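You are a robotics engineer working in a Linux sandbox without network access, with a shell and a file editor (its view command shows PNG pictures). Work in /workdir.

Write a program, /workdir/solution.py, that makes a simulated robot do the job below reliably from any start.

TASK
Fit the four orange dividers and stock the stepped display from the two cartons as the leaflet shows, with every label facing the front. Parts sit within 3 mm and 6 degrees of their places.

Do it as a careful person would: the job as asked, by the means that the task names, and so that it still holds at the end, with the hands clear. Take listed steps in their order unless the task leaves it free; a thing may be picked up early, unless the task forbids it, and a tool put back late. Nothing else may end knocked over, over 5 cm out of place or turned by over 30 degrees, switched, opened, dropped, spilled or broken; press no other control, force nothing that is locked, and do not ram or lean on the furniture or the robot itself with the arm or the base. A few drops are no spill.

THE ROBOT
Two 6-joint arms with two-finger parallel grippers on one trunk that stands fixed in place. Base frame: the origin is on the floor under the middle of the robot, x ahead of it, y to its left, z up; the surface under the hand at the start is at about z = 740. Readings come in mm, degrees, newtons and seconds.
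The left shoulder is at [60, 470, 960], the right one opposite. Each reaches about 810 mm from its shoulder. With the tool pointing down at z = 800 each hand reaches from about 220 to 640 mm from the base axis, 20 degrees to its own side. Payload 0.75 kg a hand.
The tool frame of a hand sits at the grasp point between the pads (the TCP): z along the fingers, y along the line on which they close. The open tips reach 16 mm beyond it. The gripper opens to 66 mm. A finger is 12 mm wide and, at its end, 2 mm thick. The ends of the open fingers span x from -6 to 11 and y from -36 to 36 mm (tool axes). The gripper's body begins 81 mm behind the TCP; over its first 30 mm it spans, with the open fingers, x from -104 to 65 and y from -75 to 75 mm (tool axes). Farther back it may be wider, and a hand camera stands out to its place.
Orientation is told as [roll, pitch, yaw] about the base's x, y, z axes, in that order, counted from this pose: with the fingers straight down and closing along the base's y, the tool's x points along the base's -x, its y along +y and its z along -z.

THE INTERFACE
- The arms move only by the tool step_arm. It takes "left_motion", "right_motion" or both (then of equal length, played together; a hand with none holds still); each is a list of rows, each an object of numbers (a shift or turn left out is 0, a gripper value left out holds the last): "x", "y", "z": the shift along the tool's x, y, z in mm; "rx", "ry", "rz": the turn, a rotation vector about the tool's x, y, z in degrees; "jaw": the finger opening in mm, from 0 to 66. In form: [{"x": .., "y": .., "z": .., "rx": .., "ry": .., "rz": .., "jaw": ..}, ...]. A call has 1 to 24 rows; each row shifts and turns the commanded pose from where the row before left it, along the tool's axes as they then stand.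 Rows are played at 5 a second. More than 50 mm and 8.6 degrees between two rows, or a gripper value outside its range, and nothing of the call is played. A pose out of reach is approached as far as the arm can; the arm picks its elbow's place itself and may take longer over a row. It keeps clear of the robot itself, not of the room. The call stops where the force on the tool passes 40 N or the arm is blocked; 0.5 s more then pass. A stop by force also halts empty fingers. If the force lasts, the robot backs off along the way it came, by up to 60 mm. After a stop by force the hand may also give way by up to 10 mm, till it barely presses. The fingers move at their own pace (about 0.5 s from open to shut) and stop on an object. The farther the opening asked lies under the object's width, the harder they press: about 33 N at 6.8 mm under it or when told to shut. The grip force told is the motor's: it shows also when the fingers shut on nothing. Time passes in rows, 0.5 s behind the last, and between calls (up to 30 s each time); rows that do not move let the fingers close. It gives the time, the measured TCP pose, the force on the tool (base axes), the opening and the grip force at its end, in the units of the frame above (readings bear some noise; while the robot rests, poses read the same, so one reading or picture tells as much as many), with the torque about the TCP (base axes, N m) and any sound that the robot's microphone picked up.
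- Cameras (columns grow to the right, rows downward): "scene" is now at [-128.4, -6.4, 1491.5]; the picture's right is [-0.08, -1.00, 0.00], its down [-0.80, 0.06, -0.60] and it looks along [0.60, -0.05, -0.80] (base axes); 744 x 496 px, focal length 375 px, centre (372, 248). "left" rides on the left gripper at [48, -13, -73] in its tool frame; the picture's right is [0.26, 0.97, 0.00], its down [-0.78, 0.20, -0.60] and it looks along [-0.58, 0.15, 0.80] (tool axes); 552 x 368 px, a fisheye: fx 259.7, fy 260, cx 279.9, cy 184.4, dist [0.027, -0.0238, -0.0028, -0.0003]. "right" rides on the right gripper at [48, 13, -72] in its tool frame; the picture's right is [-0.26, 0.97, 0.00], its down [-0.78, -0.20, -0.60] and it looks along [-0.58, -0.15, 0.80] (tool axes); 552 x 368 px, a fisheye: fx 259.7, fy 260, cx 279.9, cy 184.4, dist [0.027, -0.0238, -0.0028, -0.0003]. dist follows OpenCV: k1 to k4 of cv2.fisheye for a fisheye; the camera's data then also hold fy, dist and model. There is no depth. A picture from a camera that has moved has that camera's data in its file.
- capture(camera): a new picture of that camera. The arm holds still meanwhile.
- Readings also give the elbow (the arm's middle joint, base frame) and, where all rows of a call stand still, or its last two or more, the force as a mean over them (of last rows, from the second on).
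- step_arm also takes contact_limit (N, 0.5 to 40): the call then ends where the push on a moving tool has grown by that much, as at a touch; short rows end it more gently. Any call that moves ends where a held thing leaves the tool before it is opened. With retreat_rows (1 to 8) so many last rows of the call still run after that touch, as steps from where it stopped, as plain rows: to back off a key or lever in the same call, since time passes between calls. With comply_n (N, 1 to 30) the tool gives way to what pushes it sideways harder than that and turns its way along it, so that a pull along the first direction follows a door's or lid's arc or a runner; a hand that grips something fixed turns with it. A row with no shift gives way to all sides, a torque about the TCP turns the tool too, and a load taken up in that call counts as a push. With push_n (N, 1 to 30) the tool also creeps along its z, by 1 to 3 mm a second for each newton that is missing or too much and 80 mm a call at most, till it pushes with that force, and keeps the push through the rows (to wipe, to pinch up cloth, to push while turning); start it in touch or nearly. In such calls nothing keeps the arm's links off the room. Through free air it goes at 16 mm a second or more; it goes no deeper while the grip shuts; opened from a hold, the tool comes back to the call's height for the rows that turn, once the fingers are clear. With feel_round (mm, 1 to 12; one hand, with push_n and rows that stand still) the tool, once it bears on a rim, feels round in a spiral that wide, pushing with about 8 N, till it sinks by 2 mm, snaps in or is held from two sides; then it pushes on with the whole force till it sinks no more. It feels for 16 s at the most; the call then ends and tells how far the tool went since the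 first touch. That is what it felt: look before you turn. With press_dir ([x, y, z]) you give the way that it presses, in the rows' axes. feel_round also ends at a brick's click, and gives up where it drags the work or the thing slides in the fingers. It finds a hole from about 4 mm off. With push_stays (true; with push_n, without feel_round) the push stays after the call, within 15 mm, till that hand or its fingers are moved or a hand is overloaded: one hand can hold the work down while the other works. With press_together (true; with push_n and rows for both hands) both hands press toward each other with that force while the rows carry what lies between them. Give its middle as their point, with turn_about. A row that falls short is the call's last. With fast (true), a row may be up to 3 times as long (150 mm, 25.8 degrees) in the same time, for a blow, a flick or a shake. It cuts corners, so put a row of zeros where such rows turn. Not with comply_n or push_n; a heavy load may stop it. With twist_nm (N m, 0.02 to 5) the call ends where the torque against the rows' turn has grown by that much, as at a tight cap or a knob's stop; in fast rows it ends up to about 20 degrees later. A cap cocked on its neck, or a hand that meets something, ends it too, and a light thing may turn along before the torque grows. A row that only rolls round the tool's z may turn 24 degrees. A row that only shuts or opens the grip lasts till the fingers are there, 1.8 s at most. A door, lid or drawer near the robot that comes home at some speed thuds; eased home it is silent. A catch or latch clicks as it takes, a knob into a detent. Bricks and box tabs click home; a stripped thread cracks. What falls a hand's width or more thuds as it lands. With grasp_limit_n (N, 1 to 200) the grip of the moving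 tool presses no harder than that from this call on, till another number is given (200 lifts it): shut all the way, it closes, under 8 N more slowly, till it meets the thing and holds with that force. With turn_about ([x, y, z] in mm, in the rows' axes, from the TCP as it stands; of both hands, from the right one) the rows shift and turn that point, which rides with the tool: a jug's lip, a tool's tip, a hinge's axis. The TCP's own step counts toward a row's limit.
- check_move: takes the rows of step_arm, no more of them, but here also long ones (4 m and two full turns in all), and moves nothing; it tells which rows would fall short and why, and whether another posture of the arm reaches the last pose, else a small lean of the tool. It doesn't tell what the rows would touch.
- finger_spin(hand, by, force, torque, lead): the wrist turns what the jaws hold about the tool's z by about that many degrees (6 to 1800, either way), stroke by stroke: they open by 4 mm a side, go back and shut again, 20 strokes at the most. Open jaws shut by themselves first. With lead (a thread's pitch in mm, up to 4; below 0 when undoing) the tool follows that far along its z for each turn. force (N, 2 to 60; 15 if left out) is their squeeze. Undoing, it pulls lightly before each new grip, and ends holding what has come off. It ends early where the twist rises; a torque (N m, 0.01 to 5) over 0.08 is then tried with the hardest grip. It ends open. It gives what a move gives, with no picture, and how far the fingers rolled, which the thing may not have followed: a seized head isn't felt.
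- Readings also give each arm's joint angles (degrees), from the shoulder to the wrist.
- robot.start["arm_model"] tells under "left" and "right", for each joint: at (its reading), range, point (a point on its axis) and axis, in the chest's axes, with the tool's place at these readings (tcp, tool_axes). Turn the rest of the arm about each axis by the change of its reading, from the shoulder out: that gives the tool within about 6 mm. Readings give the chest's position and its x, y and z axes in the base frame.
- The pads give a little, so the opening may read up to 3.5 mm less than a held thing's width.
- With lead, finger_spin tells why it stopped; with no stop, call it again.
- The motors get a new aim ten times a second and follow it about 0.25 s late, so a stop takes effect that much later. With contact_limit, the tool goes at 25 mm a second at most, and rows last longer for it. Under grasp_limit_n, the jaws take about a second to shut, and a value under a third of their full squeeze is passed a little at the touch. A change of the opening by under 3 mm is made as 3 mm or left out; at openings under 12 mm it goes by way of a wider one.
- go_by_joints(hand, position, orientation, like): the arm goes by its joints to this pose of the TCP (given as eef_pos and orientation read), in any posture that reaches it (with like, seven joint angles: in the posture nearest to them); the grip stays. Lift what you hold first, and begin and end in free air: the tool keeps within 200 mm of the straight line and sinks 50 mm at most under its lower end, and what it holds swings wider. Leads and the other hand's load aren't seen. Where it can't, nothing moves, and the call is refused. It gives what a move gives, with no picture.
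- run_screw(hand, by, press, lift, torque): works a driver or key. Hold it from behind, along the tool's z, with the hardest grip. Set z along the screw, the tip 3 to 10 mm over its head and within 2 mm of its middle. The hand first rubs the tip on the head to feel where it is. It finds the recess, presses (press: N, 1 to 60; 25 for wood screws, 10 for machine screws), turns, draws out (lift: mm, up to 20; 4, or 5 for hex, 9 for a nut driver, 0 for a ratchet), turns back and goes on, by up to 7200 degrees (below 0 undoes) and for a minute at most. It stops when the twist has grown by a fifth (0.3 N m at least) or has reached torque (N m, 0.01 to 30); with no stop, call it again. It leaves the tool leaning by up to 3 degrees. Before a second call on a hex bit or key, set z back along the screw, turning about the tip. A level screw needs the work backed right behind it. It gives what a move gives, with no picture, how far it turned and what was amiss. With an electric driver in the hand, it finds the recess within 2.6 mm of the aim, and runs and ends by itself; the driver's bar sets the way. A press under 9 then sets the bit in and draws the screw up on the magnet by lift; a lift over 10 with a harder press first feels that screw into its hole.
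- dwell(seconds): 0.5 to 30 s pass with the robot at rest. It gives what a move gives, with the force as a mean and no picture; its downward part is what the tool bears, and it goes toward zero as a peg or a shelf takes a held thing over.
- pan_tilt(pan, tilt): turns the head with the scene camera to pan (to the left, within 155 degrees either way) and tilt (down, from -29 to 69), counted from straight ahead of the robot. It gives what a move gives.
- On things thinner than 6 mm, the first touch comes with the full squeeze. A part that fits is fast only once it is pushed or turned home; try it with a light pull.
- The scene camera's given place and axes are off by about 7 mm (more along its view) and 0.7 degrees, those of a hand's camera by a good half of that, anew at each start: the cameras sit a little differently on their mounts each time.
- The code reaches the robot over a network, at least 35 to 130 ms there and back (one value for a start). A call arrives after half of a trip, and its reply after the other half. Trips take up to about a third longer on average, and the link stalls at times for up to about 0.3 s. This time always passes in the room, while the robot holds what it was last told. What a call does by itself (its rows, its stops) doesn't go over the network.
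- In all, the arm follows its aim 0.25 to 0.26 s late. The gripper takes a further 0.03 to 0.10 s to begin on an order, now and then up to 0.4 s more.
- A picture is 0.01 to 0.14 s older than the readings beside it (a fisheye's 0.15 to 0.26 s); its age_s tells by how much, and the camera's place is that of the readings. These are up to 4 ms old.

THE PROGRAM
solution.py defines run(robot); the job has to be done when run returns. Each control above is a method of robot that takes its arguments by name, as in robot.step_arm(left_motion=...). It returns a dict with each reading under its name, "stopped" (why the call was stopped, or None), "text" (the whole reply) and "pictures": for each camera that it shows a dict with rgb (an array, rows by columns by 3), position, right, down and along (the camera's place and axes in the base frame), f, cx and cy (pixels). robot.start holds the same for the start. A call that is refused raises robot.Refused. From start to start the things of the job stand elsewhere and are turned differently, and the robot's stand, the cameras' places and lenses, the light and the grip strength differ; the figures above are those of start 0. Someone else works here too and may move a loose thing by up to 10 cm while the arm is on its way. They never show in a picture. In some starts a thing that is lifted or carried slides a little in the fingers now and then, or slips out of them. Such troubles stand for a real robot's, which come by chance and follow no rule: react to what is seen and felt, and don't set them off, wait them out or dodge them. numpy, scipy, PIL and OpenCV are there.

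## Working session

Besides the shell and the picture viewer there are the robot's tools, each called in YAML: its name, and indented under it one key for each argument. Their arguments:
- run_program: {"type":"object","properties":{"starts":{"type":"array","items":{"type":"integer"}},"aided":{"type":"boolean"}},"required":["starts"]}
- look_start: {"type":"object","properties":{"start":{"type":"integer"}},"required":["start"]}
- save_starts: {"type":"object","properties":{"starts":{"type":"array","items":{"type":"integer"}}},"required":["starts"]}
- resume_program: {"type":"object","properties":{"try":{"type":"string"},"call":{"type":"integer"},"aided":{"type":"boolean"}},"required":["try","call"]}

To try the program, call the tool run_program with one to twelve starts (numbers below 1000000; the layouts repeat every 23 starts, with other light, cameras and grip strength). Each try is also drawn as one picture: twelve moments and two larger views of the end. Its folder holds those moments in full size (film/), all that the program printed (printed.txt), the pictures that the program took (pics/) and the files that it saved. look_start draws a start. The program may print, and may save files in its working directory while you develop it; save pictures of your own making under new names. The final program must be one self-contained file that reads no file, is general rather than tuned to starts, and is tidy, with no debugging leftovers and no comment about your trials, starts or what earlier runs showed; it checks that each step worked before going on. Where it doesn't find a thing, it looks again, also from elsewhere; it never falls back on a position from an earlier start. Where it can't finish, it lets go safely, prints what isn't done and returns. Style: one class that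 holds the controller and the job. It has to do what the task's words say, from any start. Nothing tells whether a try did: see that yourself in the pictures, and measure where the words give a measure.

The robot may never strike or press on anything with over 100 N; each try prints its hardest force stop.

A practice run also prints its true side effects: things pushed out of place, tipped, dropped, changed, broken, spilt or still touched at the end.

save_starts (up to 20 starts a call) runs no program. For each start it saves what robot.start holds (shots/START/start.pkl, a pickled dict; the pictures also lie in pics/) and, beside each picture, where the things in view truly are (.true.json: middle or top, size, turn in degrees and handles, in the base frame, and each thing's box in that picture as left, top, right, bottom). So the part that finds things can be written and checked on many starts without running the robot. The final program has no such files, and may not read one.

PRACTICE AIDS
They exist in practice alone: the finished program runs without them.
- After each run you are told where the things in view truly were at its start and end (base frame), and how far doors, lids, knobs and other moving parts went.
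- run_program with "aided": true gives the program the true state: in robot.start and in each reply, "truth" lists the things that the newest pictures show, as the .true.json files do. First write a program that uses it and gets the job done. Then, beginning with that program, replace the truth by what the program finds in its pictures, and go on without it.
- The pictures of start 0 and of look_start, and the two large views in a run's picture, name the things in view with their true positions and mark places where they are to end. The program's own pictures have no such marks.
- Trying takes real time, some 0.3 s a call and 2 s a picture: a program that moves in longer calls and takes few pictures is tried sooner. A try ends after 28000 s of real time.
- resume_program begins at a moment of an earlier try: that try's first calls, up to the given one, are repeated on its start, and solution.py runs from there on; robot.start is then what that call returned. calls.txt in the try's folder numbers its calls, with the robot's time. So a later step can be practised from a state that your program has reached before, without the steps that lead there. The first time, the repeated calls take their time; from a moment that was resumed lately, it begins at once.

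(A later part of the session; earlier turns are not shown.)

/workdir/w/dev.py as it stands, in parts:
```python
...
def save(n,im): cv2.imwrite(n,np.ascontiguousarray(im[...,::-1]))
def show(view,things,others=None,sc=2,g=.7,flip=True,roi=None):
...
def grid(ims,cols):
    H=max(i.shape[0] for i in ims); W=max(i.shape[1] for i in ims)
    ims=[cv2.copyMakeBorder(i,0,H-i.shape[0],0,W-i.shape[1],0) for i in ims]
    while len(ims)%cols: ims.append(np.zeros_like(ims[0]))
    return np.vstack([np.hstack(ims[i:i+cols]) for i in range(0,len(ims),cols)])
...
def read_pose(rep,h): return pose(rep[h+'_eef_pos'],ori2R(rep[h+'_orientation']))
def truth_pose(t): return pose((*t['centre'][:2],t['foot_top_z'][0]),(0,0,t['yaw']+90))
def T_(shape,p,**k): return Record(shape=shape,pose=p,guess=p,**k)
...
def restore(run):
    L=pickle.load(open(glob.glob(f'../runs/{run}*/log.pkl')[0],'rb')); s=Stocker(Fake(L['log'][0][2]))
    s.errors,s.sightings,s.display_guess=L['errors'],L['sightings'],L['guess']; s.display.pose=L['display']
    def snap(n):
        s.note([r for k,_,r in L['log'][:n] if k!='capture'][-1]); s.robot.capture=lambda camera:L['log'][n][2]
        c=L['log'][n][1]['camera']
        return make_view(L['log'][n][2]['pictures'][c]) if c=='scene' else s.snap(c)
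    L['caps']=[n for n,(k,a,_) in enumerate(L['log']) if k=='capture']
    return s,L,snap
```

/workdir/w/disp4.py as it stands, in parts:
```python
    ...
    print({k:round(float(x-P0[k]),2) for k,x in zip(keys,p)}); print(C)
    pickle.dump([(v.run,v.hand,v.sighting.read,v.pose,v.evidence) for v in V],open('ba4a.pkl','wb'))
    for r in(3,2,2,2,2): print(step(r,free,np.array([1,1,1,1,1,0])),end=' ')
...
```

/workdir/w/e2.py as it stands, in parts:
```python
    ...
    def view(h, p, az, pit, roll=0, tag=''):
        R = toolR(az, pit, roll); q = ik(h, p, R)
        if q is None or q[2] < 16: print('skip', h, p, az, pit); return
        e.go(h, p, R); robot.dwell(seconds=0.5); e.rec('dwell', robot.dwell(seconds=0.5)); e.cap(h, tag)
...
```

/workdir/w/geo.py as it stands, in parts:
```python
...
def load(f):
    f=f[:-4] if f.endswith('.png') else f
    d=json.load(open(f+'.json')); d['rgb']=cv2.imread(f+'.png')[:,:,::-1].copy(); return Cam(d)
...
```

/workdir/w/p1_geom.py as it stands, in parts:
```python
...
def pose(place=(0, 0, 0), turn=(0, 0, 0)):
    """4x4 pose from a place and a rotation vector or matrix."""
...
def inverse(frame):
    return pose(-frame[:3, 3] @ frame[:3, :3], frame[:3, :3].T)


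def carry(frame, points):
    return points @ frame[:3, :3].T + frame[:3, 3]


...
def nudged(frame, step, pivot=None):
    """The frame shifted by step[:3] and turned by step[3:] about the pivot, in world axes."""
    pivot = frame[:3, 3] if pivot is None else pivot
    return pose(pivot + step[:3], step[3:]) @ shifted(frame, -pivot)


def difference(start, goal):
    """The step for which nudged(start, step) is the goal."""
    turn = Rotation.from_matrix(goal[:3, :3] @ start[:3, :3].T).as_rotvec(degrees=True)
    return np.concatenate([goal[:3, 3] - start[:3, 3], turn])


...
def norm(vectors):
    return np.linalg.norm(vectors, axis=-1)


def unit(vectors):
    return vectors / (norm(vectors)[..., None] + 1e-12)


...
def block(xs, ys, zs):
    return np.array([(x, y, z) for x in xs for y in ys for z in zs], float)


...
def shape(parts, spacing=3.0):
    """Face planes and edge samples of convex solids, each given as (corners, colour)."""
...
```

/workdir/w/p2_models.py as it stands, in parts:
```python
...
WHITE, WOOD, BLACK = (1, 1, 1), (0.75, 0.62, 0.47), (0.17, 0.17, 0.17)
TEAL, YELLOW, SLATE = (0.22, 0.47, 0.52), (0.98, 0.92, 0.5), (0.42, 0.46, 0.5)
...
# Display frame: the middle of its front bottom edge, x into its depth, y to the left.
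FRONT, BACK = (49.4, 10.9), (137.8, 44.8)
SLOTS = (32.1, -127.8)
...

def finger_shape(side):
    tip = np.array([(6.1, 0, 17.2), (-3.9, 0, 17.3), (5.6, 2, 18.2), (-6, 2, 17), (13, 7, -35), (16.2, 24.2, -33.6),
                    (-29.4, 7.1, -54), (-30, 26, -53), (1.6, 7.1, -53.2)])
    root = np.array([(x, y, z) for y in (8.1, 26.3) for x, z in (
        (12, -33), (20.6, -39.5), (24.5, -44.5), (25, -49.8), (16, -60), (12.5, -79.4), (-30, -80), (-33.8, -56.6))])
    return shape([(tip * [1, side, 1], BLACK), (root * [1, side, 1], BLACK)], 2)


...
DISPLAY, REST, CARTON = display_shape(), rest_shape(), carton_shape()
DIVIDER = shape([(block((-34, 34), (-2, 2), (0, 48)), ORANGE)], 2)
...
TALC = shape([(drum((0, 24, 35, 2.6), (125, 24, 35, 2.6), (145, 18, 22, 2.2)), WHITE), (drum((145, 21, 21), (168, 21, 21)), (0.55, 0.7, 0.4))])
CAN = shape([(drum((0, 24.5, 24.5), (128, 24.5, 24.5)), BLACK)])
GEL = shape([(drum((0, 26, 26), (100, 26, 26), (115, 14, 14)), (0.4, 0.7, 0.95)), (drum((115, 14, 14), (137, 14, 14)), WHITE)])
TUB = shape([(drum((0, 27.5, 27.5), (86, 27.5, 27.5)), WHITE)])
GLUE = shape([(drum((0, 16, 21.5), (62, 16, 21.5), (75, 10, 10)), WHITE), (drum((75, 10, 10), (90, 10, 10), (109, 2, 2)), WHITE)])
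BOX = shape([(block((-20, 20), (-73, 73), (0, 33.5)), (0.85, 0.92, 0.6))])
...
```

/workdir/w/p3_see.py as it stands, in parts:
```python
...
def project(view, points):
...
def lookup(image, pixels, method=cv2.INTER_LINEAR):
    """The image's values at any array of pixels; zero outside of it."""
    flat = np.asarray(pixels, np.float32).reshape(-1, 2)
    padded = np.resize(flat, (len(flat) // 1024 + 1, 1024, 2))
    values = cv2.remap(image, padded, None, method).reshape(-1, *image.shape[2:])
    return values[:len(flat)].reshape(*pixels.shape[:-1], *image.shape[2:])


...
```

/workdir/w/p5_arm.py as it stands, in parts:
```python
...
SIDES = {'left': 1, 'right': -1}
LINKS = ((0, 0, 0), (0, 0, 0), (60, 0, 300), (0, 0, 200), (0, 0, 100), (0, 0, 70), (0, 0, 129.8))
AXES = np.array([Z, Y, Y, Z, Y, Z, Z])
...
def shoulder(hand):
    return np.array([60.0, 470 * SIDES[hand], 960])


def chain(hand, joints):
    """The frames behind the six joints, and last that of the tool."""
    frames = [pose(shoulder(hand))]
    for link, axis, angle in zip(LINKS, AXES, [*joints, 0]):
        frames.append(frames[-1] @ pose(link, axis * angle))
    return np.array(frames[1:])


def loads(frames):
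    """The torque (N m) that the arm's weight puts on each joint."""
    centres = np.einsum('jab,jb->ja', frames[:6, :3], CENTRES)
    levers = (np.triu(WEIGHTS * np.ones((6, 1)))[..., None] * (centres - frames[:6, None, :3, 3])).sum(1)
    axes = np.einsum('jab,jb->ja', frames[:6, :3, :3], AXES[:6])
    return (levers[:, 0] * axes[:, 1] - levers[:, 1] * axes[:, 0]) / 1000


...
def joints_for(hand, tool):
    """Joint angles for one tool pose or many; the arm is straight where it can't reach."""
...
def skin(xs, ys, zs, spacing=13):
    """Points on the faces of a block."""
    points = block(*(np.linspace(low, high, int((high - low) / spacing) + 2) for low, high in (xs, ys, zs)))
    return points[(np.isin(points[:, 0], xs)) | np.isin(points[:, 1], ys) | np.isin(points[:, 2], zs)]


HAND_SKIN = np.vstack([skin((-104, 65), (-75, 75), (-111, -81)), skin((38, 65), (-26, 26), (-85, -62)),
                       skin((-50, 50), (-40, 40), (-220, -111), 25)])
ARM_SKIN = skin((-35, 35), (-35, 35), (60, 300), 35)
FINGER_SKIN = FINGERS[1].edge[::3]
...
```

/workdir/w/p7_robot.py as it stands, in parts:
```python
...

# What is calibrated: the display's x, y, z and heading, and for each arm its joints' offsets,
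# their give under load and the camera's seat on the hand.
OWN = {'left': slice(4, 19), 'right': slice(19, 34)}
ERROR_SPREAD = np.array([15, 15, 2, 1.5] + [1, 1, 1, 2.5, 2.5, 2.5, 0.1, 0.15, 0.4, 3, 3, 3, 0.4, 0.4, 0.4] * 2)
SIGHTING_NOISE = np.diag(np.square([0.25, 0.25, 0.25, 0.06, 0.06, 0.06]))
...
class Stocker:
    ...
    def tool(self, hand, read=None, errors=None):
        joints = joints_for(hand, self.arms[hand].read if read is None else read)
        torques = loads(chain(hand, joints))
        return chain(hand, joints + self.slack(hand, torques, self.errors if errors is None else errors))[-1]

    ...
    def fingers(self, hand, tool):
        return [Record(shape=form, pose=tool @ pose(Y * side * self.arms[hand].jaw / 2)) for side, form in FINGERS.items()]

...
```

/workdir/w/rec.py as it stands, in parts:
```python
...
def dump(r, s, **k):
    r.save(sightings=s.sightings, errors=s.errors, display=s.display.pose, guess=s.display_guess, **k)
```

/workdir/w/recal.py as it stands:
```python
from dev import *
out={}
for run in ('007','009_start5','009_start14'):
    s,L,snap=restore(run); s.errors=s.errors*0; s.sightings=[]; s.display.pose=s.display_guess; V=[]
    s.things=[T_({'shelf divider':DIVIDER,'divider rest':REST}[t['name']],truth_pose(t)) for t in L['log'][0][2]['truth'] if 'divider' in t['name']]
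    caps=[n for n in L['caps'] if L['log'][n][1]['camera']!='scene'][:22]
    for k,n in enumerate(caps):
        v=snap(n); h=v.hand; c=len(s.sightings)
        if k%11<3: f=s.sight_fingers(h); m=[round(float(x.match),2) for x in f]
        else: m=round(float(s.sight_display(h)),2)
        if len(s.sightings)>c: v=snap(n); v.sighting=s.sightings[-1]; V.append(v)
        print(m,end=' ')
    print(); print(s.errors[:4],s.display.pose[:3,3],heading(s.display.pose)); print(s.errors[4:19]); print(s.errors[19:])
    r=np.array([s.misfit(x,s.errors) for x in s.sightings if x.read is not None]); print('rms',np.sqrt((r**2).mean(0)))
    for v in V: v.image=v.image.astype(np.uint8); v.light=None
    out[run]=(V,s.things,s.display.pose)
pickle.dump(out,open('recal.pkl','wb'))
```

```bash
cd /workdir/w; export OMP_NUM_THREADS=1 OPENBLAS_NUM_THREADS=1; cat > armfit.py <<'E'
from dev import *
from scipy.optimize import least_squares
D=pickle.load(open('ba4a.pkl','rb')); runs=sorted({d[0] for d in D})
S={r:restore(r)[0] for r in runs}
R=pickle.load(open('recal.pkl','rb'))
FM={(r,h):[v.sighting.camera for v in R[r][0] if v.hand==h and v.sighting.read is None] for r in runs for h in SIDES}
obs=[]
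for r,h,read,cam,ev in D:
    if np.sqrt(np.diag(np.linalg.inv(ev)))[:3].max()>1.5: continue
    q=joints_for(h,read); obs.append((runs.index(r),h,q,loads(chain(h,q)),cam))
print(len(obs))
def fk(h,q,dl,tilt):
    F=pose(shoulder(h))@pose(turn=tilt)
    for k,(l,a,an) in enumerate(zip(LINKS,AXES,[*q,0])): F=F@pose(np.array(l)+dl[k],a*an)
    return F
def model(x,use):
    g=x[:20]; out=[]; pri=[g/np.array([.02]+[5]*5+[1]*14)]
    dl=np.zeros((7,3))
    if 'links' in use: dl[2,2],dl[3,2],dl[5,2],dl[2,0],dl[1,2]=g[1:6]
    for ri,h,q,tq,cam in obs:
        y=x[20+ri*50:70+ri*50]; own=y[4:27] if h=='left' else y[27:50]
        disp=pose([513+y[0],y[1],740+y[2]],[0,0,y[3]])
        dq=own[:6]+tq*np.array([0,own[6],own[7],own[8],own[8],0])
        if 'gain' in use: dq=dq+own[15:21]*(q-np.array([-40*SIDES[h],30,70,0,60,0]))/100
        tilt=np.r_[own[21:23],0] if 'tilt' in use else np.zeros(3)
        m=nudged(S[runs[ri]].arms[h].mount,own[9:15]); c=cam.copy()
        if 'scale' in use: c[:3,3]*=1+g[0]
        out.append(difference(fk(h,q+dq,dl,tilt)@m,disp@c))
    out=np.array(out)
    for ri,r in enumerate(runs):
        y=x[20+ri*50:70+ri*50]; pri.append(y[:4]/[15,15,2,2])
        for h,own in(('left',y[4:27]),('right',y[27:50])):
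            pri.append(own/np.r_[2,2,2,3,3,3,.3,.4,.8,4,4,4,.4,.4,.4,[2]*6,1,1]); pri.append(difference(nudged(S[r].arms[h].mount,own[9:15]),FM[r,h][0])/[.6,.6,1,.2,.2,.2])
    return out,np.concatenate(pri)
for use in ([],['scale'],['scale','links'],['scale','gain'],['scale','tilt']):
    def f(x): o,p=model(x,use); return np.r_[(o/[.4,.4,.4,.08,.08,.08]).ravel(),p]
    x=np.zeros(170)
    for it in range(3):
        r0=f(x); J=np.array([(f(x+1e-3*e)-r0)/1e-3 for e in np.eye(170)]).T if it<1 else J; x=x-np.linalg.lstsq(J,r0,rcond=None)[0]
    o,_=model(x,use); print(use,np.sqrt((o**2).mean(0)),(x[0]*100).round(2),x[1:6])
    if use==['scale']: 
        print(np.c_[[ob[0] for ob in obs],o]); print(x[20:].reshape(3,50)[:,:4]); print(x[20:].reshape(3,50)[:,4:].reshape(6,23)[:,:15])
    if 'gain' in use or 'tilt' in use: print(x[20:].reshape(3,50)[:,4:].reshape(6,23)[:,15:])
E
time python3 armfit.py
```

```text
39
[] [0.25 0.6  0.37 0.06 0.08 0.04] 0.0 [0. 0. 0. 0. 0.]
['scale'] [0.26 0.57 0.38 0.06 0.08 0.04] -0.33 [ 0. -0. -0. -0.  0.]
[[ 0.   -0.15  0.52 -0.27 -0.06 -0.12 -0.02]
 [ 0.   -0.1   0.35 -0.03  0.03  0.05 -0.02]
 [ 0.    0.4  -0.24  0.18  0.05  0.01  0.08]
 [ 0.   -0.38  0.08 -0.02 -0.07  0.03 -0.02]
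 [ 0.   -0.04 -0.23  0.12  0.06  0.03  0.02]
 [ 0.    0.27 -0.26 -0.02  0.02  0.05 -0.03]
 [ 0.   -0.02 -0.01 -0.03  0.   -0.05  0.02]
 [ 0.    0.06  0.28  0.14 -0.07  0.08  0.01]
 [ 0.   -0.23 -0.4  -0.26 -0.03 -0.05  0.  ]
 [ 0.    0.04 -0.29  0.13  0.09  0.07  0.01]
 [ 0.    0.37  0.25  0.07 -0.01  0.06  0.01]
 [ 0.   -0.22 -0.06 -0.09  0.05 -0.08  0.04]
 [ 2.    0.01  0.27  0.36 -0.02 -0.   -0.01]
 [ 2.   -0.15  2.4   0.01  0.   -0.08 -0.04]
 [ 2.   -0.14 -0.72  0.16 -0.02 -0.04  0.08]
 [ 2.    0.09 -0.3  -0.01  0.02  0.06  0.  ]
 [ 2.   -0.1  -0.87  0.43  0.05  0.06  0.03]
 [ 2.   -0.29 -0.23 -0.16 -0.02  0.04 -0.04]
 [ 2.    0.08 -0.22 -0.26  0.01  0.06  0.06]
 [ 2.    0.51 -0.35 -0.37  0.05  0.01 -0.08]
 [ 2.   -0.29  0.26 -0.51  0.05 -0.12 -0.  ]
 [ 2.    0.24  0.25  0.1  -0.01  0.12  0.04]
 [ 2.   -0.58  0.07  0.33 -0.11 -0.08 -0.01]
 [ 2.    0.34 -0.43 -0.08  0.04  0.04  0.  ]
 [ 2.    0.28 -0.13 -0.02  0.06  0.05  0.05]
 [ 1.    0.11  1.28 -0.37 -0.04 -0.15 -0.04]
 [ 1.    0.05  0.65  0.32  0.04  0.1   0.01]
 [ 1.    0.06  0.3  -0.76  0.08  0.01  0.1 ]
 [ 1.    0.1   0.06  0.16 -0.12 -0.01  0.05]
 [ 1.    0.   -0.7   1.19  0.13  0.16  0.01]
 [ 1.   -0.39 -0.26  0.25  0.06  0.07 -0.08]
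 [ 1.    0.11 -0.26 -1.21 -0.12  0.07 -0.07]
 [ 1.   -0.07 -0.89  0.39 -0.04  0.01 -0.05]
 [ 1.   -0.56  0.04 -0.57 -0.   -0.19  0.  ]
 [ 1.   -0.04  0.02 -0.14 -0.04  0.09  0.02]
 [ 1.    0.29 -0.17  0.03 -0.09  0.05 -0.  ]
 [ 1.   -0.22 -0.6   0.38  0.16  0.06  0.04]
 [ 1.    0.38  0.32  0.15 -0.05  0.06 -0.  ]
 [ 1.    0.17  0.21  0.05  0.02  0.02  0.02]]
[[-4.13  0.8   2.15  0.  ]
 [ 0.87 -7.69  3.44 -0.77]
 [ 2.37  3.61  0.76  0.46]]
[[ 1.12 -0.56  0.09 -2.9   1.41 -1.11 -0.01  0.19  0.28  0.12 -0.77 -1.16  0.05 -0.05 -0.26]
 [-0.84 -0.08 -0.02  2.15  1.53 -0.59 -0.02  0.04  0.22  0.87  0.79 -3.36 -0.11 -0.02  0.09]
 [-0.23  0.24 -1.89 -1.98 -1.36 -0.57 -0.05  0.45 -0.02 -1.5  -1.63  0.55 -0.03 -0.32  0.14]
 [-1.15 -0.26 -0.2   0.27  1.98  2.61 -0.03  0.16  0.61 -5.59 -0.4   0.37 -0.35 -0.44  0.05]
 [ 0.67  0.2   0.01 -0.23  0.85  3.35 -0.01 -0.04 -0.17 -3.25  2.12  2.29  0.19  0.22 -0.52]
 [ 1.16  0.15 -0.12 -1.76 -1.89 -1.34 -0.02  0.08  0.27 -4.46 -1.61  7.09 -0.16 -0.33  0.12]]
['scale', 'links'] [0.27 0.57 0.39 0.06 0.08 0.04] -0.49 [-0.42 -0.69 -0.19  0.54 -2.55]
['scale', 'gain'] [0.24 0.46 0.33 0.06 0.07 0.04] 0.01 [ 0.  0.  0.  0. -0.]
[[ 0.5   0.91  0.02 -0.09  0.01 -0.04 -0.    0.  ]
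 [ 0.42  0.6  -0.02  0.26  0.29  0.06 -0.   -0.  ]
 [ 0.9  -1.47  0.52  0.11  0.52 -0.09 -0.    0.  ]
 [ 0.35  0.77 -0.4  -0.08 -0.11  0.03  0.    0.  ]
 [ 0.    0.05  0.78  0.13  0.79 -0.33 -0.    0.  ]
 [-0.02 -0.13 -0.06  0.26 -0.05 -0.   -0.    0.  ]]
['scale', 'tilt'] [0.25 0.5  0.27 0.04 0.07 0.04] -0.24 [ 0.  0. -0. -0.  0.]
[[ 0.    0.    0.    0.    0.    0.    0.17  0.29]
 [ 0.   -0.    0.   -0.   -0.    0.   -0.11  0.25]
 [ 0.    0.   -0.   -0.    0.   -0.   -0.02  0.71]
 [-0.    0.   -0.   -0.   -0.    0.   -0.39  0.51]
 [-0.    0.   -0.   -0.   -0.    0.   -0.05  0.03]
 [ 0.    0.    0.   -0.   -0.    0.   -0.71  0.55]]
real	0m5.648s
user	0m5.523s
sys	0m0.091s
```

```bash
cd /workdir/w; export OMP_NUM_THREADS=1 OPENBLAS_NUM_THREADS=1; cat > t.py <<'E'
import re
src=open('armfit.py').read()
src=src.replace("obs=[]\n","""obs=[]; LG={r:restore(r)[1]['log'] for r in runs}
def lastdir(r,h,read):
    log=LG[r]; k=[i for i,(n,a,rep) in enumerate(log) if n=='step_arm' and norm(np.array(rep[h+'_eef_pos'])-read[:3,3])<.3][0]
    rows=[x for x in log[k][1][h+'_motion'] if len(x)>2]; T=read; qs=[joints_for(h,T)]
    for x in rows[::-1][:3]:
        T=T@inverse(pose([x['x'],x['y'],x['z']],[x['rx'],x['ry'],x['rz']])); qs.append(joints_for(h,T))
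    return qs[0]-qs[-1]
""").replace("loads(chain(h,q)),cam))","loads(chain(h,q)),cam,lastdir(r,h,read)))").replace("for ri,h,q,tq,cam in obs","for ri,h,q,tq,cam,dr in obs")
src=src.replace("        tilt=np.r_","        if 'back' in use: dq=dq+g[6:12]*np.tanh(dr*3)\n        if 'lag' in use: dq=dq+g[12:18]*dr/10\n        if 'tq' in use: dq=dq+g[6:12]*np.tanh(tq/.05)\n        tilt=np.r_")
src=src.replace("for use in ([],['scale'],['scale','links'],['scale','gain'],['scale','tilt'])","for use in (['back'],['lag'],['tq'],['back','tilt','scale'])").replace("x[1:6])","x[6:18])")
exec(src)
print(np.c_[[ob[0] for ob in obs],o,[ob[5] for ob in obs]])
E
python3 t.py
```

```text
Traceback (most recent call last):
  File "/workdir/w/t.py", line 13, in <module>
    exec(src)
    ~~~~^^^^^
  File "<string>", line 16, in <module>
  File "<string>", line 9, in lastdir
IndexError: list index out of range
```

```bash
cd /workdir/w; export OMP_NUM_THREADS=1 OPENBLAS_NUM_THREADS=1; python3 - <<'E'
s=open('t.py').read()
s=s.replace("k=[i for i,(n,a,rep) in enumerate(log) if n=='step_arm' and norm(np.array(rep[h+'_eef_pos'])-read[:3,3])<.3][0]","k=min([i for i,(n,a,rep) in enumerate(log) if n=='step_arm' and h+'_motion' in a],key=lambda i:norm(np.array(log[i][2][h+'_eef_pos'])-read[:3,3])); CR.append(difference(read_pose(log[k][2],h),read))")
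s=s.replace("obs=[]; LG","obs=[]; CR=[]; LG").replace("[ob[5] for ob in obs]]","[ob[5] for ob in obs],CR]")
open('t.py','w').write(s)
E
python3 t.py
```

```text
39
['back'] [0.27 0.57 0.37 0.06 0.07 0.04] 0.0 [ 0.01 -0.02 -0.04 -0.    0.05 -0.03  0.    0.   -0.   -0.   -0.    0.  ]
['lag'] [0.25 0.58 0.38 0.06 0.07 0.04] 0.0 [ 0.    0.    0.    0.    0.    0.    0.04 -0.03 -0.03  0.01  0.03 -0.01]
['tq'] [0.26 0.57 0.38 0.05 0.08 0.04] 0.0 [ 0.   -0.11 -0.05  0.06  0.15 -0.34 -0.   -0.    0.   -0.    0.    0.  ]
['back', 'tilt', 'scale'] [0.27 0.49 0.25 0.04 0.06 0.03] -0.33 [-0.01  0.   -0.01 -0.    0.03 -0.05  0.    0.   -0.   -0.    0.   -0.  ]
[[-0.    0.    0.   -0.   -0.   -0.    0.16  0.23]
 [ 0.    0.   -0.   -0.    0.    0.   -0.06  0.21]
 [ 0.    0.   -0.    0.    0.    0.   -0.05  0.66]
 [-0.    0.   -0.    0.    0.    0.   -0.35  0.47]
 [-0.    0.    0.   -0.    0.    0.   -0.06  0.  ]
 [-0.    0.    0.   -0.   -0.    0.   -0.69  0.55]]
[[  0.    -0.21   0.56  -0.2   -0.07  -0.09   0.01   0.61  11.91 -14.64   2.75  -2.89  -5.05   0.09   0.2   -0.11   0.03  -0.06   0.07]
 [  0.    -0.1    0.18  -0.02   0.01   0.02  -0.01  -4.68  14.51 -15.32   2.24   0.61 -10.54  -0.14   0.04  -0.35  -0.01   0.01   0.05]
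 [  0.     0.51  -0.23   0.21   0.02  -0.     0.03   4.45   0.17  -1.38   0.12   1.11  21.03  -0.35   0.96  -0.29   0.07  -0.02   0.06]
 [  0.    -0.46  -0.02  -0.05  -0.03   0.03  -0.01  -7.4    4.23  -3.66   4.49 -13.74 -13.77  -0.54   1.1   -0.98   0.05   0.03   0.  ]
 [  0.    -0.04  -0.25  -0.02   0.04  -0.01   0.02  -1.32  -1.42   3.6   -0.38   4.39 -17.22   0.13  -0.66  -0.52  -0.04  -0.06  -0.02]
 [  0.     0.31  -0.08   0.04   0.05   0.06  -0.01   0.9   -5.27  14.39  22.78 -15.14  -9.55  -0.39   0.31  -0.99   0.01  -0.02   0.04]
 [  0.    -0.11   0.04   0.03  -0.    -0.02  -0.01  -0.19  11.62 -14.15  -2.56  -2.99   6.     0.1   -0.19  -0.21   0.03   0.02  -0.06]
 [  0.     0.06   0.39   0.15  -0.04   0.06  -0.01   3.62  15.19 -16.28  -1.35   0.67  10.5   -0.08  -0.09  -0.15  -0.01   0.05  -0.04]
 [  0.    -0.14  -0.36  -0.1   -0.01  -0.07   0.06  -4.47   0.25  -1.61   0.32   1.41 -21.1    1.02   0.06   0.07   0.     0.     0.03]
 [  0.    -0.04  -0.23   0.21   0.04   0.08  -0.01   7.28   3.92  -3.58  -4.32 -13.7   13.49   0.19  -0.27  -0.22  -0.05  -0.01  -0.05]
 [  0.     0.36   0.19  -0.13   0.01   0.05  -0.     1.33  -1.47   3.62   0.33   4.47  17.33  -0.39   0.09  -0.26   0.05   0.05  -0.02]
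 [  0.    -0.13  -0.19  -0.21   0.03  -0.09   0.05   5.95   9.11 -17.12   8.2   21.3    2.45  -0.21   0.08  -0.83   0.02   0.    -0.01]
 [  2.    -0.03   0.16   0.35  -0.01  -0.     0.02  -0.03   4.84  -5.83   0.97  -1.16  -2.09  -0.27   0.09   0.25  -0.05  -0.07   0.03]
 [  2.    -0.15   2.27   0.08   0.    -0.09  -0.03  -1.22   5.47  -5.32   0.2   -0.51  -5.51   0.11   0.47   0.06   0.02  -0.09   0.08]
 [  2.    -0.12  -0.73   0.15  -0.    -0.01   0.03   2.91  -1.43   2.32   0.07  -0.74  13.9   -0.17   0.91   0.04  -0.07  -0.06   0.08]
 [  2.    -0.03  -0.37  -0.08   0.03   0.09   0.01  -3.61   1.31  -0.22   0.88  -7.29  -6.35  -0.61   0.82  -0.31  -0.08  -0.     0.  ]
 [  2.    -0.09  -0.91   0.32   0.03   0.03   0.03  -0.77  -1.04   2.43   1.77   1.96 -10.65   0.52  -0.23   0.     0.04  -0.08   0.03]
 [  2.    -0.29  -0.11  -0.19  -0.02   0.04  -0.03  -0.02  -4.44  11.8   12.8  -10.61  -4.65  -0.19   0.29  -0.62  -0.02  -0.08   0.04]
 [  2.     0.2   -0.16  -0.15   0.01   0.01   0.06   1.27   0.99  -2.14  -6.46   0.23  11.12  -0.48   1.69  -0.41  -0.08   0.01   0.09]
 [  2.     0.52  -0.2   -0.35   0.06   0.    -0.08  -0.06   5.37   2.09   5.08  -3.28  -8.55  -0.38  -0.01  -0.87  -0.06  -0.08  -0.01]
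 [  2.    -0.24   0.01  -0.38   0.05  -0.12  -0.04  -0.26   5.53  -6.76  -0.95  -2.16   3.     0.23  -0.1    0.19  -0.05  -0.01  -0.06]
 [  2.     0.22   0.51   0.23  -0.     0.08   0.02   1.18   7.11  -8.07   0.66   1.07   5.39   0.25  -0.15   0.21  -0.07   0.01  -0.03]
 [  2.    -0.35  -0.11  -0.06  -0.07  -0.01   0.04  -2.99  -1.29   1.48   0.04  -0.29 -14.31   0.7    0.13   0.04  -0.07  -0.02  -0.05]
 [  2.     0.18  -0.28   0.04  -0.02   0.01  -0.01   3.56   1.26  -0.01  -0.68  -7.43   6.35   0.22   0.06  -0.02  -0.04  -0.05  -0.11]
 [  2.     0.18  -0.08   0.     0.07   0.05   0.04  -1.33   1.4   -2.15   6.47  -0.18 -11.35   1.21  -0.08  -0.13   0.03  -0.07  -0.07]
 [  1.    -0.3    0.52  -0.49  -0.07  -0.14  -0.02   0.21   6.4   -7.96   1.22  -1.04  -2.46  -0.32  -0.04   0.21  -0.04  -0.01   0.03]
 [  1.    -0.08   0.31   0.34  -0.05   0.02   0.02  -1.07   4.42  -4.03   0.53   0.19  -3.37   0.08  -0.29  -0.05  -0.1    0.06   0.03]
 [  1.     0.14  -0.37   0.02   0.06   0.01   0.04   2.95  -0.67   0.79   0.02  -0.12  14.16  -0.8    0.61   0.03  -0.13   0.12   0.05]
 [  1.    -0.31  -0.01  -0.05   0.     0.06   0.03  -3.49   1.39  -0.32   0.82  -7.26  -6.17  -0.83   0.48   0.04  -0.11   0.05   0.04]
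 [  1.    -0.04  -0.56   0.68   0.05   0.05   0.04  -0.73  -1.35   3.04   1.75   1.55 -10.44   0.41  -0.33  -0.3    0.02   0.04  -0.02]
 [  1.     0.02   0.11   0.14   0.05   0.03   0.     0.14  -4.36  11.38  11.55 -10.41  -3.86  -0.45   0.13  -0.38  -0.03   0.02  -0.05]
 [  1.     0.46  -0.12  -0.46  -0.    -0.     0.01   1.42   1.16  -2.56  -7.38   0.36  12.72  -0.85   1.4   -0.05  -0.09   0.15  -0.03]
 [  1.     0.1    0.04  -0.26   0.03  -0.03  -0.04  -0.     3.21   0.7    2.81  -1.65  -4.59  -0.24  -0.05  -0.76  -0.     0.08  -0.01]
 [  1.    -0.69   0.05  -0.51   0.02  -0.18  -0.04  -0.33   4.    -4.77  -0.76  -1.11   1.66   0.46   0.36   0.18   0.02   0.02   0.02]
 [  1.    -0.01   0.27  -0.     0.     0.06  -0.     1.25   6.04  -6.16   0.24   0.15   4.51  -0.44   0.25   0.16  -0.04   0.02   0.1 ]
 [  1.     0.38  -0.19  -0.04  -0.03   0.08   0.04  -2.89  -1.05   1.53  -0.08  -0.36 -14.12   0.16   0.6    0.26   0.12  -0.02   0.03]
 [  1.    -0.11  -0.49   0.31   0.06   0.04   0.01   4.51   0.35   1.96  -1.19  -9.71   6.72   0.06   0.48   0.18   0.16  -0.     0.06]
 [  1.     0.35   0.37   0.05  -0.04   0.02  -0.01   0.72  -0.87   2.02  -1.79   2.14  10.96  -0.52   0.55   0.04  -0.09   0.03   0.09]
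 [  1.     0.09   0.06   0.14  -0.02   0.03   0.01   0.2   -4.57  11.87 -12.65 -10.79   4.66  -0.26   0.26   0.21  -0.01  -0.05   0.08]]
```

```bash
cd /workdir/w; export OMP_NUM_THREADS=1 OPENBLAS_NUM_THREADS=1; python3 - <<'E'
s=open('p2_models.py').read()
a=s.index("FRONT, BACK"); b=s.index("def finger_shape")
s=s[:a]+'''FRONT, BACK = (49.0, 10.9), (137.0, 44.9)
SLOTS = (32.0, -127.2)


def display_shape():
    inner = (-214.3, 214.3)
    parts = [(block(xs, inner, (0, top)), WHITE) for xs, top in (
        ((0, 9.4), 24.6), ((9.4, 88.2), FRONT[1]), ((88.2, 97.7), 58.6),
        ((97.7, 176.3), BACK[1]), ((176.3, 186), 118.9))]
    for ys in ((214.3, 223.9), (-223.9, -214.3)):
        parts += [(block((0, 88.2), ys, (0, 38.8)), WHITE), (block((88.2, 186), ys, (0, 73)), WHITE)]
    for x, low, high, inset in ((0, -0.8, 24.6, 2.6), (88.2, 45.3, 58.6, 0.9), (176.3, 78.1, 118.9, 0)):
        parts.append((block((x - 0.05, x), inner, (low, high)), TEAL))
        for y in (124.3, -47.1, -171.6) if inset else ():
            parts.append((block((x - 0.1, x - 0.05), (y - 19.2, y + 19.2), (low + inset, high - inset)), YELLOW))
    for y in SLOTS:
        for (x, floor), top in ((FRONT, 24.2), (BACK, 58.5)):
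            parts.append((block((x - 38.9, x + 38.9), (y - 6.5, y + 6.5), (floor, top)), SLATE))
            parts.append((block((x - 36, x + 36), (y - 3.9, y + 3.9), (top, top + 0.03)), BLACK))
    return shape(parts, 4)


'''+s[b:]
open('p2_models.py','w').write(s)
s=open('p7_robot.py').read()
s=s.replace("""# What is calibrated: the display's x, y, z and heading, and for each arm its joints' offsets,
# their give under load and the camera's seat on the hand.
OWN = {'left': slice(4, 19), 'right': slice(19, 34)}
ERROR_SPREAD = np.array([15, 15, 2, 1.5] + [1, 1, 1, 2.5, 2.5, 2.5, 0.1, 0.15, 0.4, 3, 3, 3, 0.4, 0.4, 0.4] * 2)""","""# What is calibrated: the display's x, y, z and heading, and for each arm its joints' offsets,
# their give under load, the camera's seat on the hand and the tilt of the shoulder.
OWN = {'left': slice(4, 21), 'right': slice(21, 38)}
ERROR_SPREAD = np.array([15, 15, 2, 1.5] + [1, 1, 1, 2.5, 2.5, 2.5, 0.1, 0.2, 0.4, 4, 4, 4, 0.4, 0.4, 0.4, 0.3, 0.3] * 2)""")
open('p7_robot.py','w').write(s)
E
cat > t.py <<'E'
from dev import *
s,L,snap=restore('009_start5')
E
echo
```

```text
(no output)
```

```bash
cd /workdir/w; export OMP_NUM_THREADS=1 OPENBLAS_NUM_THREADS=1; python3 - <<'E'
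s=open('p7_robot.py').read()
s=s.replace("""# What is calibrated: the display's x, y, z and heading, and for each arm its joints' offsets,
# their give under load, the camera's seat on the hand and the tilt of the shoulder.
OWN = {'left': slice(4, 21), 'right': slice(21, 38)}
ERROR_SPREAD = np.array([15, 15, 2, 1.5] + [1, 1, 1, 2.5, 2.5, 2.5, 0.1, 0.2, 0.4, 4, 4, 4, 0.4, 0.4, 0.4, 0.3, 0.3] * 2)""","""# What is calibrated: the display's x, y, z and heading, and for each arm its joints' offsets,
# their give under load and the camera's seat on the hand.
OWN = {'left': slice(4, 19), 'right': slice(19, 34)}
ERROR_SPREAD = np.array([15, 15, 2, 1.5] + [1, 1, 1, 2.5, 2.5, 2.5, 0.1, 0.2, 0.4, 4, 4, 4, 0.4, 0.4, 0.4] * 2)""")
open('p7_robot.py','w').write(s)
s=open('recal.py').read()
s=s.replace("    out[run]=","    L['errors'],L['sightings'],L['display']=s.errors,s.sightings,s.display.pose; pickle.dump({k:L[k] for k in('errors','sightings','display')},open(glob.glob(f'../runs/{run}*/')[0]+'recal.pkl','wb'))\n    out[run]=")
open('recal.py','w').write(s)
s=open('dev.py').read()
s=s.replace("    s.errors,s.sightings,s.display_guess=","    for f in glob.glob(f'../runs/{run}*/recal.pkl'): L.update(pickle.load(open(f,'rb')))\n    s.errors,s.sightings,s.display_guess=")
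s+='''
def wire(im,view,T,parts,sc,col=(255,0,0)):
    for c in parts:
        f=shape([(c,BLACK)],1.5); px=project(view,carry(T,f.edge))
        for u in px: cv2.circle(im,tuple((((u+.5)*sc-.5)*16).round().astype(int).tolist()),8,col,-1,cv2.LINE_AA,4)
    return im
'''
open('dev.py','w').write(s)
E
python3 recal.py; cat > t.py <<'E'
from dev import *
s,L,snap=restore('009_start5'); ims=[]
B=[block((-17,22),(-75,75),(-102,-81)),block((-30,25),(-30,30),(-215,-100)),block((-104,-30),(-27,27),(-150,-105)),block((40,65),(0,26),(-100,-68))]
for v in L['views'][:4]:
    w=snap(v['n']); T=s.tool('right'); sc=4
    im=show(w,[],sc=sc,g=.45,flip=False); wire(im,w,T,B,sc)
    for f in s.fingers('right',T): wire(im,w,f.pose,[p[0] for p in f.shape.parts],sc,(0,255,0))
    c=project(w,carry(T,np.array([0,0,-100.])))*sc; ims.append(im[int(c[1])-420:int(c[1])+400,int(c[0])-250:int(c[0])+250][::-1,::-1])
save('a.png',grid(ims,4))
E
python3 t.py
```

```text
[0.64, 0.69] [0.55, 0.63] [0.52, 0.61] 0.63 0.76 0.84 0.77 0.86 0.8 0.25 0.35 [0.65, 0.48] [0.55, 0.58] [0.44, 0.52] 0.7 0.81 0.82 0.78 0.84 0.77 0.21 0.75 
[-3.76 -7.99  1.08  0.59] [510.66   0.98 741.08] 0.1883212175650966
[ 1.27 -0.31  0.34 -2.89  1.47 -1.27 -0.01  0.02  0.21  0.24 -1.45 -1.98  0.01 -0.04 -0.18]
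[-0.85  0.1  -0.08  2.03  1.46 -0.7  -0.02 -0.02  0.6   0.19 -0.03 -2.81 -0.17  0.02  0.04]
rms [0.56 0.47 0.58 0.09 0.13 0.05]
[0.62, 0.73] [0.62, 0.69] [0.52, 0.54] 0.69 0.76 0.83 0.73 0.78 0.8 0.7 0.7 [0.71, 0.64] [0.67, 0.53] [0.47, 0.56] 0.62 0.73 0.67 0.67 0.69 0.66 0.64 0.67 
[ 4.96 11.66  0.08  1.38] [516.21   5.28 740.08] 0.6632595146161359
[ 0.85  0.    0.47 -0.24  0.72  3.22 -0.01 -0.08  0.02 -3.15  1.42  2.33  0.16  0.14 -0.42]
[ 1.2   0.71 -0.89 -1.75 -1.68 -1.52 -0.04  0.11  0.34 -5.08 -2.03  6.72 -0.24 -0.31  0.11]
rms [0.44 0.53 0.68 0.07 0.1  0.04]
[0.7, 0.68] [0.64, 0.58] [0.54, 0.54] 0.79 0.76 0.85 0.76 0.86 0.82 0.75 0.74 [0.6, 0.56] [0.61, 0.6] [0.53, 0.49] 0.58 0.74 0.7 0.69 0.71 0.69 0.63 0.69 
[-3.44 -1.19  1.93 -0.45] [515.69  -7.   741.93] -0.6628407224799504
[-0.1   0.14 -0.68 -1.78 -1.39 -1.06 -0.03  0.06  0.17 -1.68 -2.12  0.74  0.03 -0.36  0.51]
[-1.19  0.4  -0.65  0.26  2.01  2.57 -0.05  0.15  0.59 -6.26 -0.98 -0.35 -0.42 -0.44 -0.02]
rms [0.56 0.8  0.66 0.11 0.14 0.08]
```

View /workdir/w/a.png

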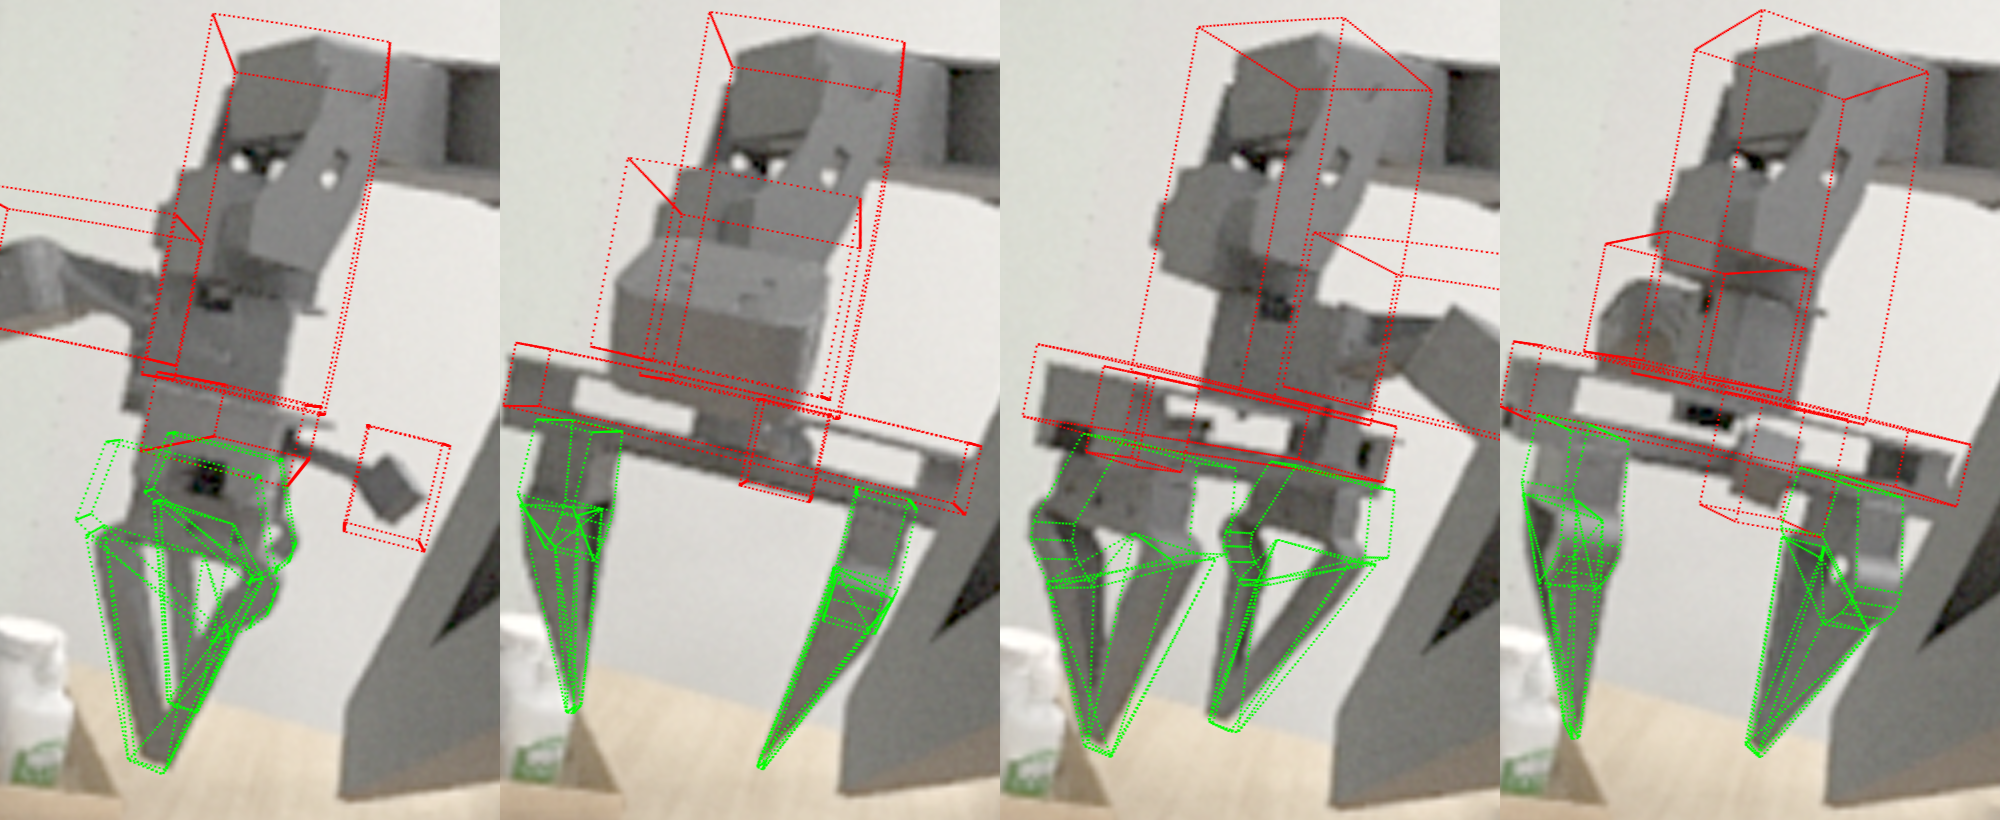

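```bash
cd /workdir/w; export OMP_NUM_THREADS=1 OPENBLAS_NUM_THREADS=1; python3 - <<'E'
s=open('p5_arm.py').read()
a=s.index("HAND_SKIN ="); b=s.index("ARM_SKIN =")
s=s[:a]+'''HAND_SKIN = np.vstack([skin((-20, 23), (-75, 75), (-103, -80), 10), skin((23, 65), (-24, 24), (-92, -68), 10),
                       skin((-104, -30), (-25, 25), (-138, -100)), skin((-38, 38), (-38, 38), (-220, -103), 20)])
'''+s[b:]
open('p5_arm.py','w').write(s)
s=open('dev.py').read()
s+='''
def names(): return {'shelf divider': DIVIDER, 'divider rest': REST, 'shallow carton': CARTON, 'baby talc bottle': TALC, 'body spray can': CAN, 'blue gel bottle': GEL,
         'mint toothpaste box': BOX, 'cotton swab tub': TUB, 'school glue bottle': GLUE}
def things_of(tr): return [T_(names()[t['name']],truth_pose(t),name=t['name']) for t in tr if t['name'] in names()]
def upright(view,centre,size,px=420,g=.8):
    """pinhole crop looking at centre, z up"""
    eye=view.pose[:3,3]; f=unit(centre-eye); r=unit(np.cross(f,Z)); d=np.cross(f,r); a=np.linspace(-size/2,size/2,px)
    P=centre+a[None,:,None]*r+a[:,None,None]*d; im=lookup(view.image,project(view,P),cv2.INTER_CUBIC)
    return (np.clip(im/np.percentile(view.image[...,1],97)*.9,0,1)**g*255).astype(np.uint8)
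'''
open('dev.py','w').write(s)
E
cat > t.py <<'E'
from dev import *
ims={}
for run in('009_start5','009_start14'):
    s,L,snap=restore(run); th=things_of(L['truth']); print([t.name for t in th])
    for v in L['views'][5:]:
        w=snap(v['n']); t=min([t for t in th if t.name==v['tag']],key=lambda t:norm(t.pose[:3,3]-w.tool[:3,3]))
        ims.setdefault(t.name,[]).append(upright(w,carry(t.pose,t.shape.middle),t.shape.radius*2.3,330))
save('a.png',grid(ims['body spray can'][::2]+ims['blue gel bottle']+ims['cotton swab tub'][::2]+ims['school glue bottle'],6))
save('b.png',grid(ims['baby talc bottle']+ims['mint toothpaste box'][::2],6))
E
python3 t.py
```

```text
['shelf divider', 'shelf divider', 'shelf divider', 'shelf divider', 'baby talc bottle', 'baby talc bottle', 'body spray can', 'body spray can', 'blue gel bottle', 'mint toothpaste box', 'mint toothpaste box', 'cotton swab tub', 'cotton swab tub', 'school glue bottle', 'shallow carton']
['shelf divider', 'shelf divider', 'shelf divider', 'shelf divider', 'baby talc bottle', 'baby talc bottle', 'body spray can', 'body spray can', 'blue gel bottle', 'mint toothpaste box', 'mint toothpaste box', 'cotton swab tub', 'cotton swab tub', 'school glue bottle']
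```

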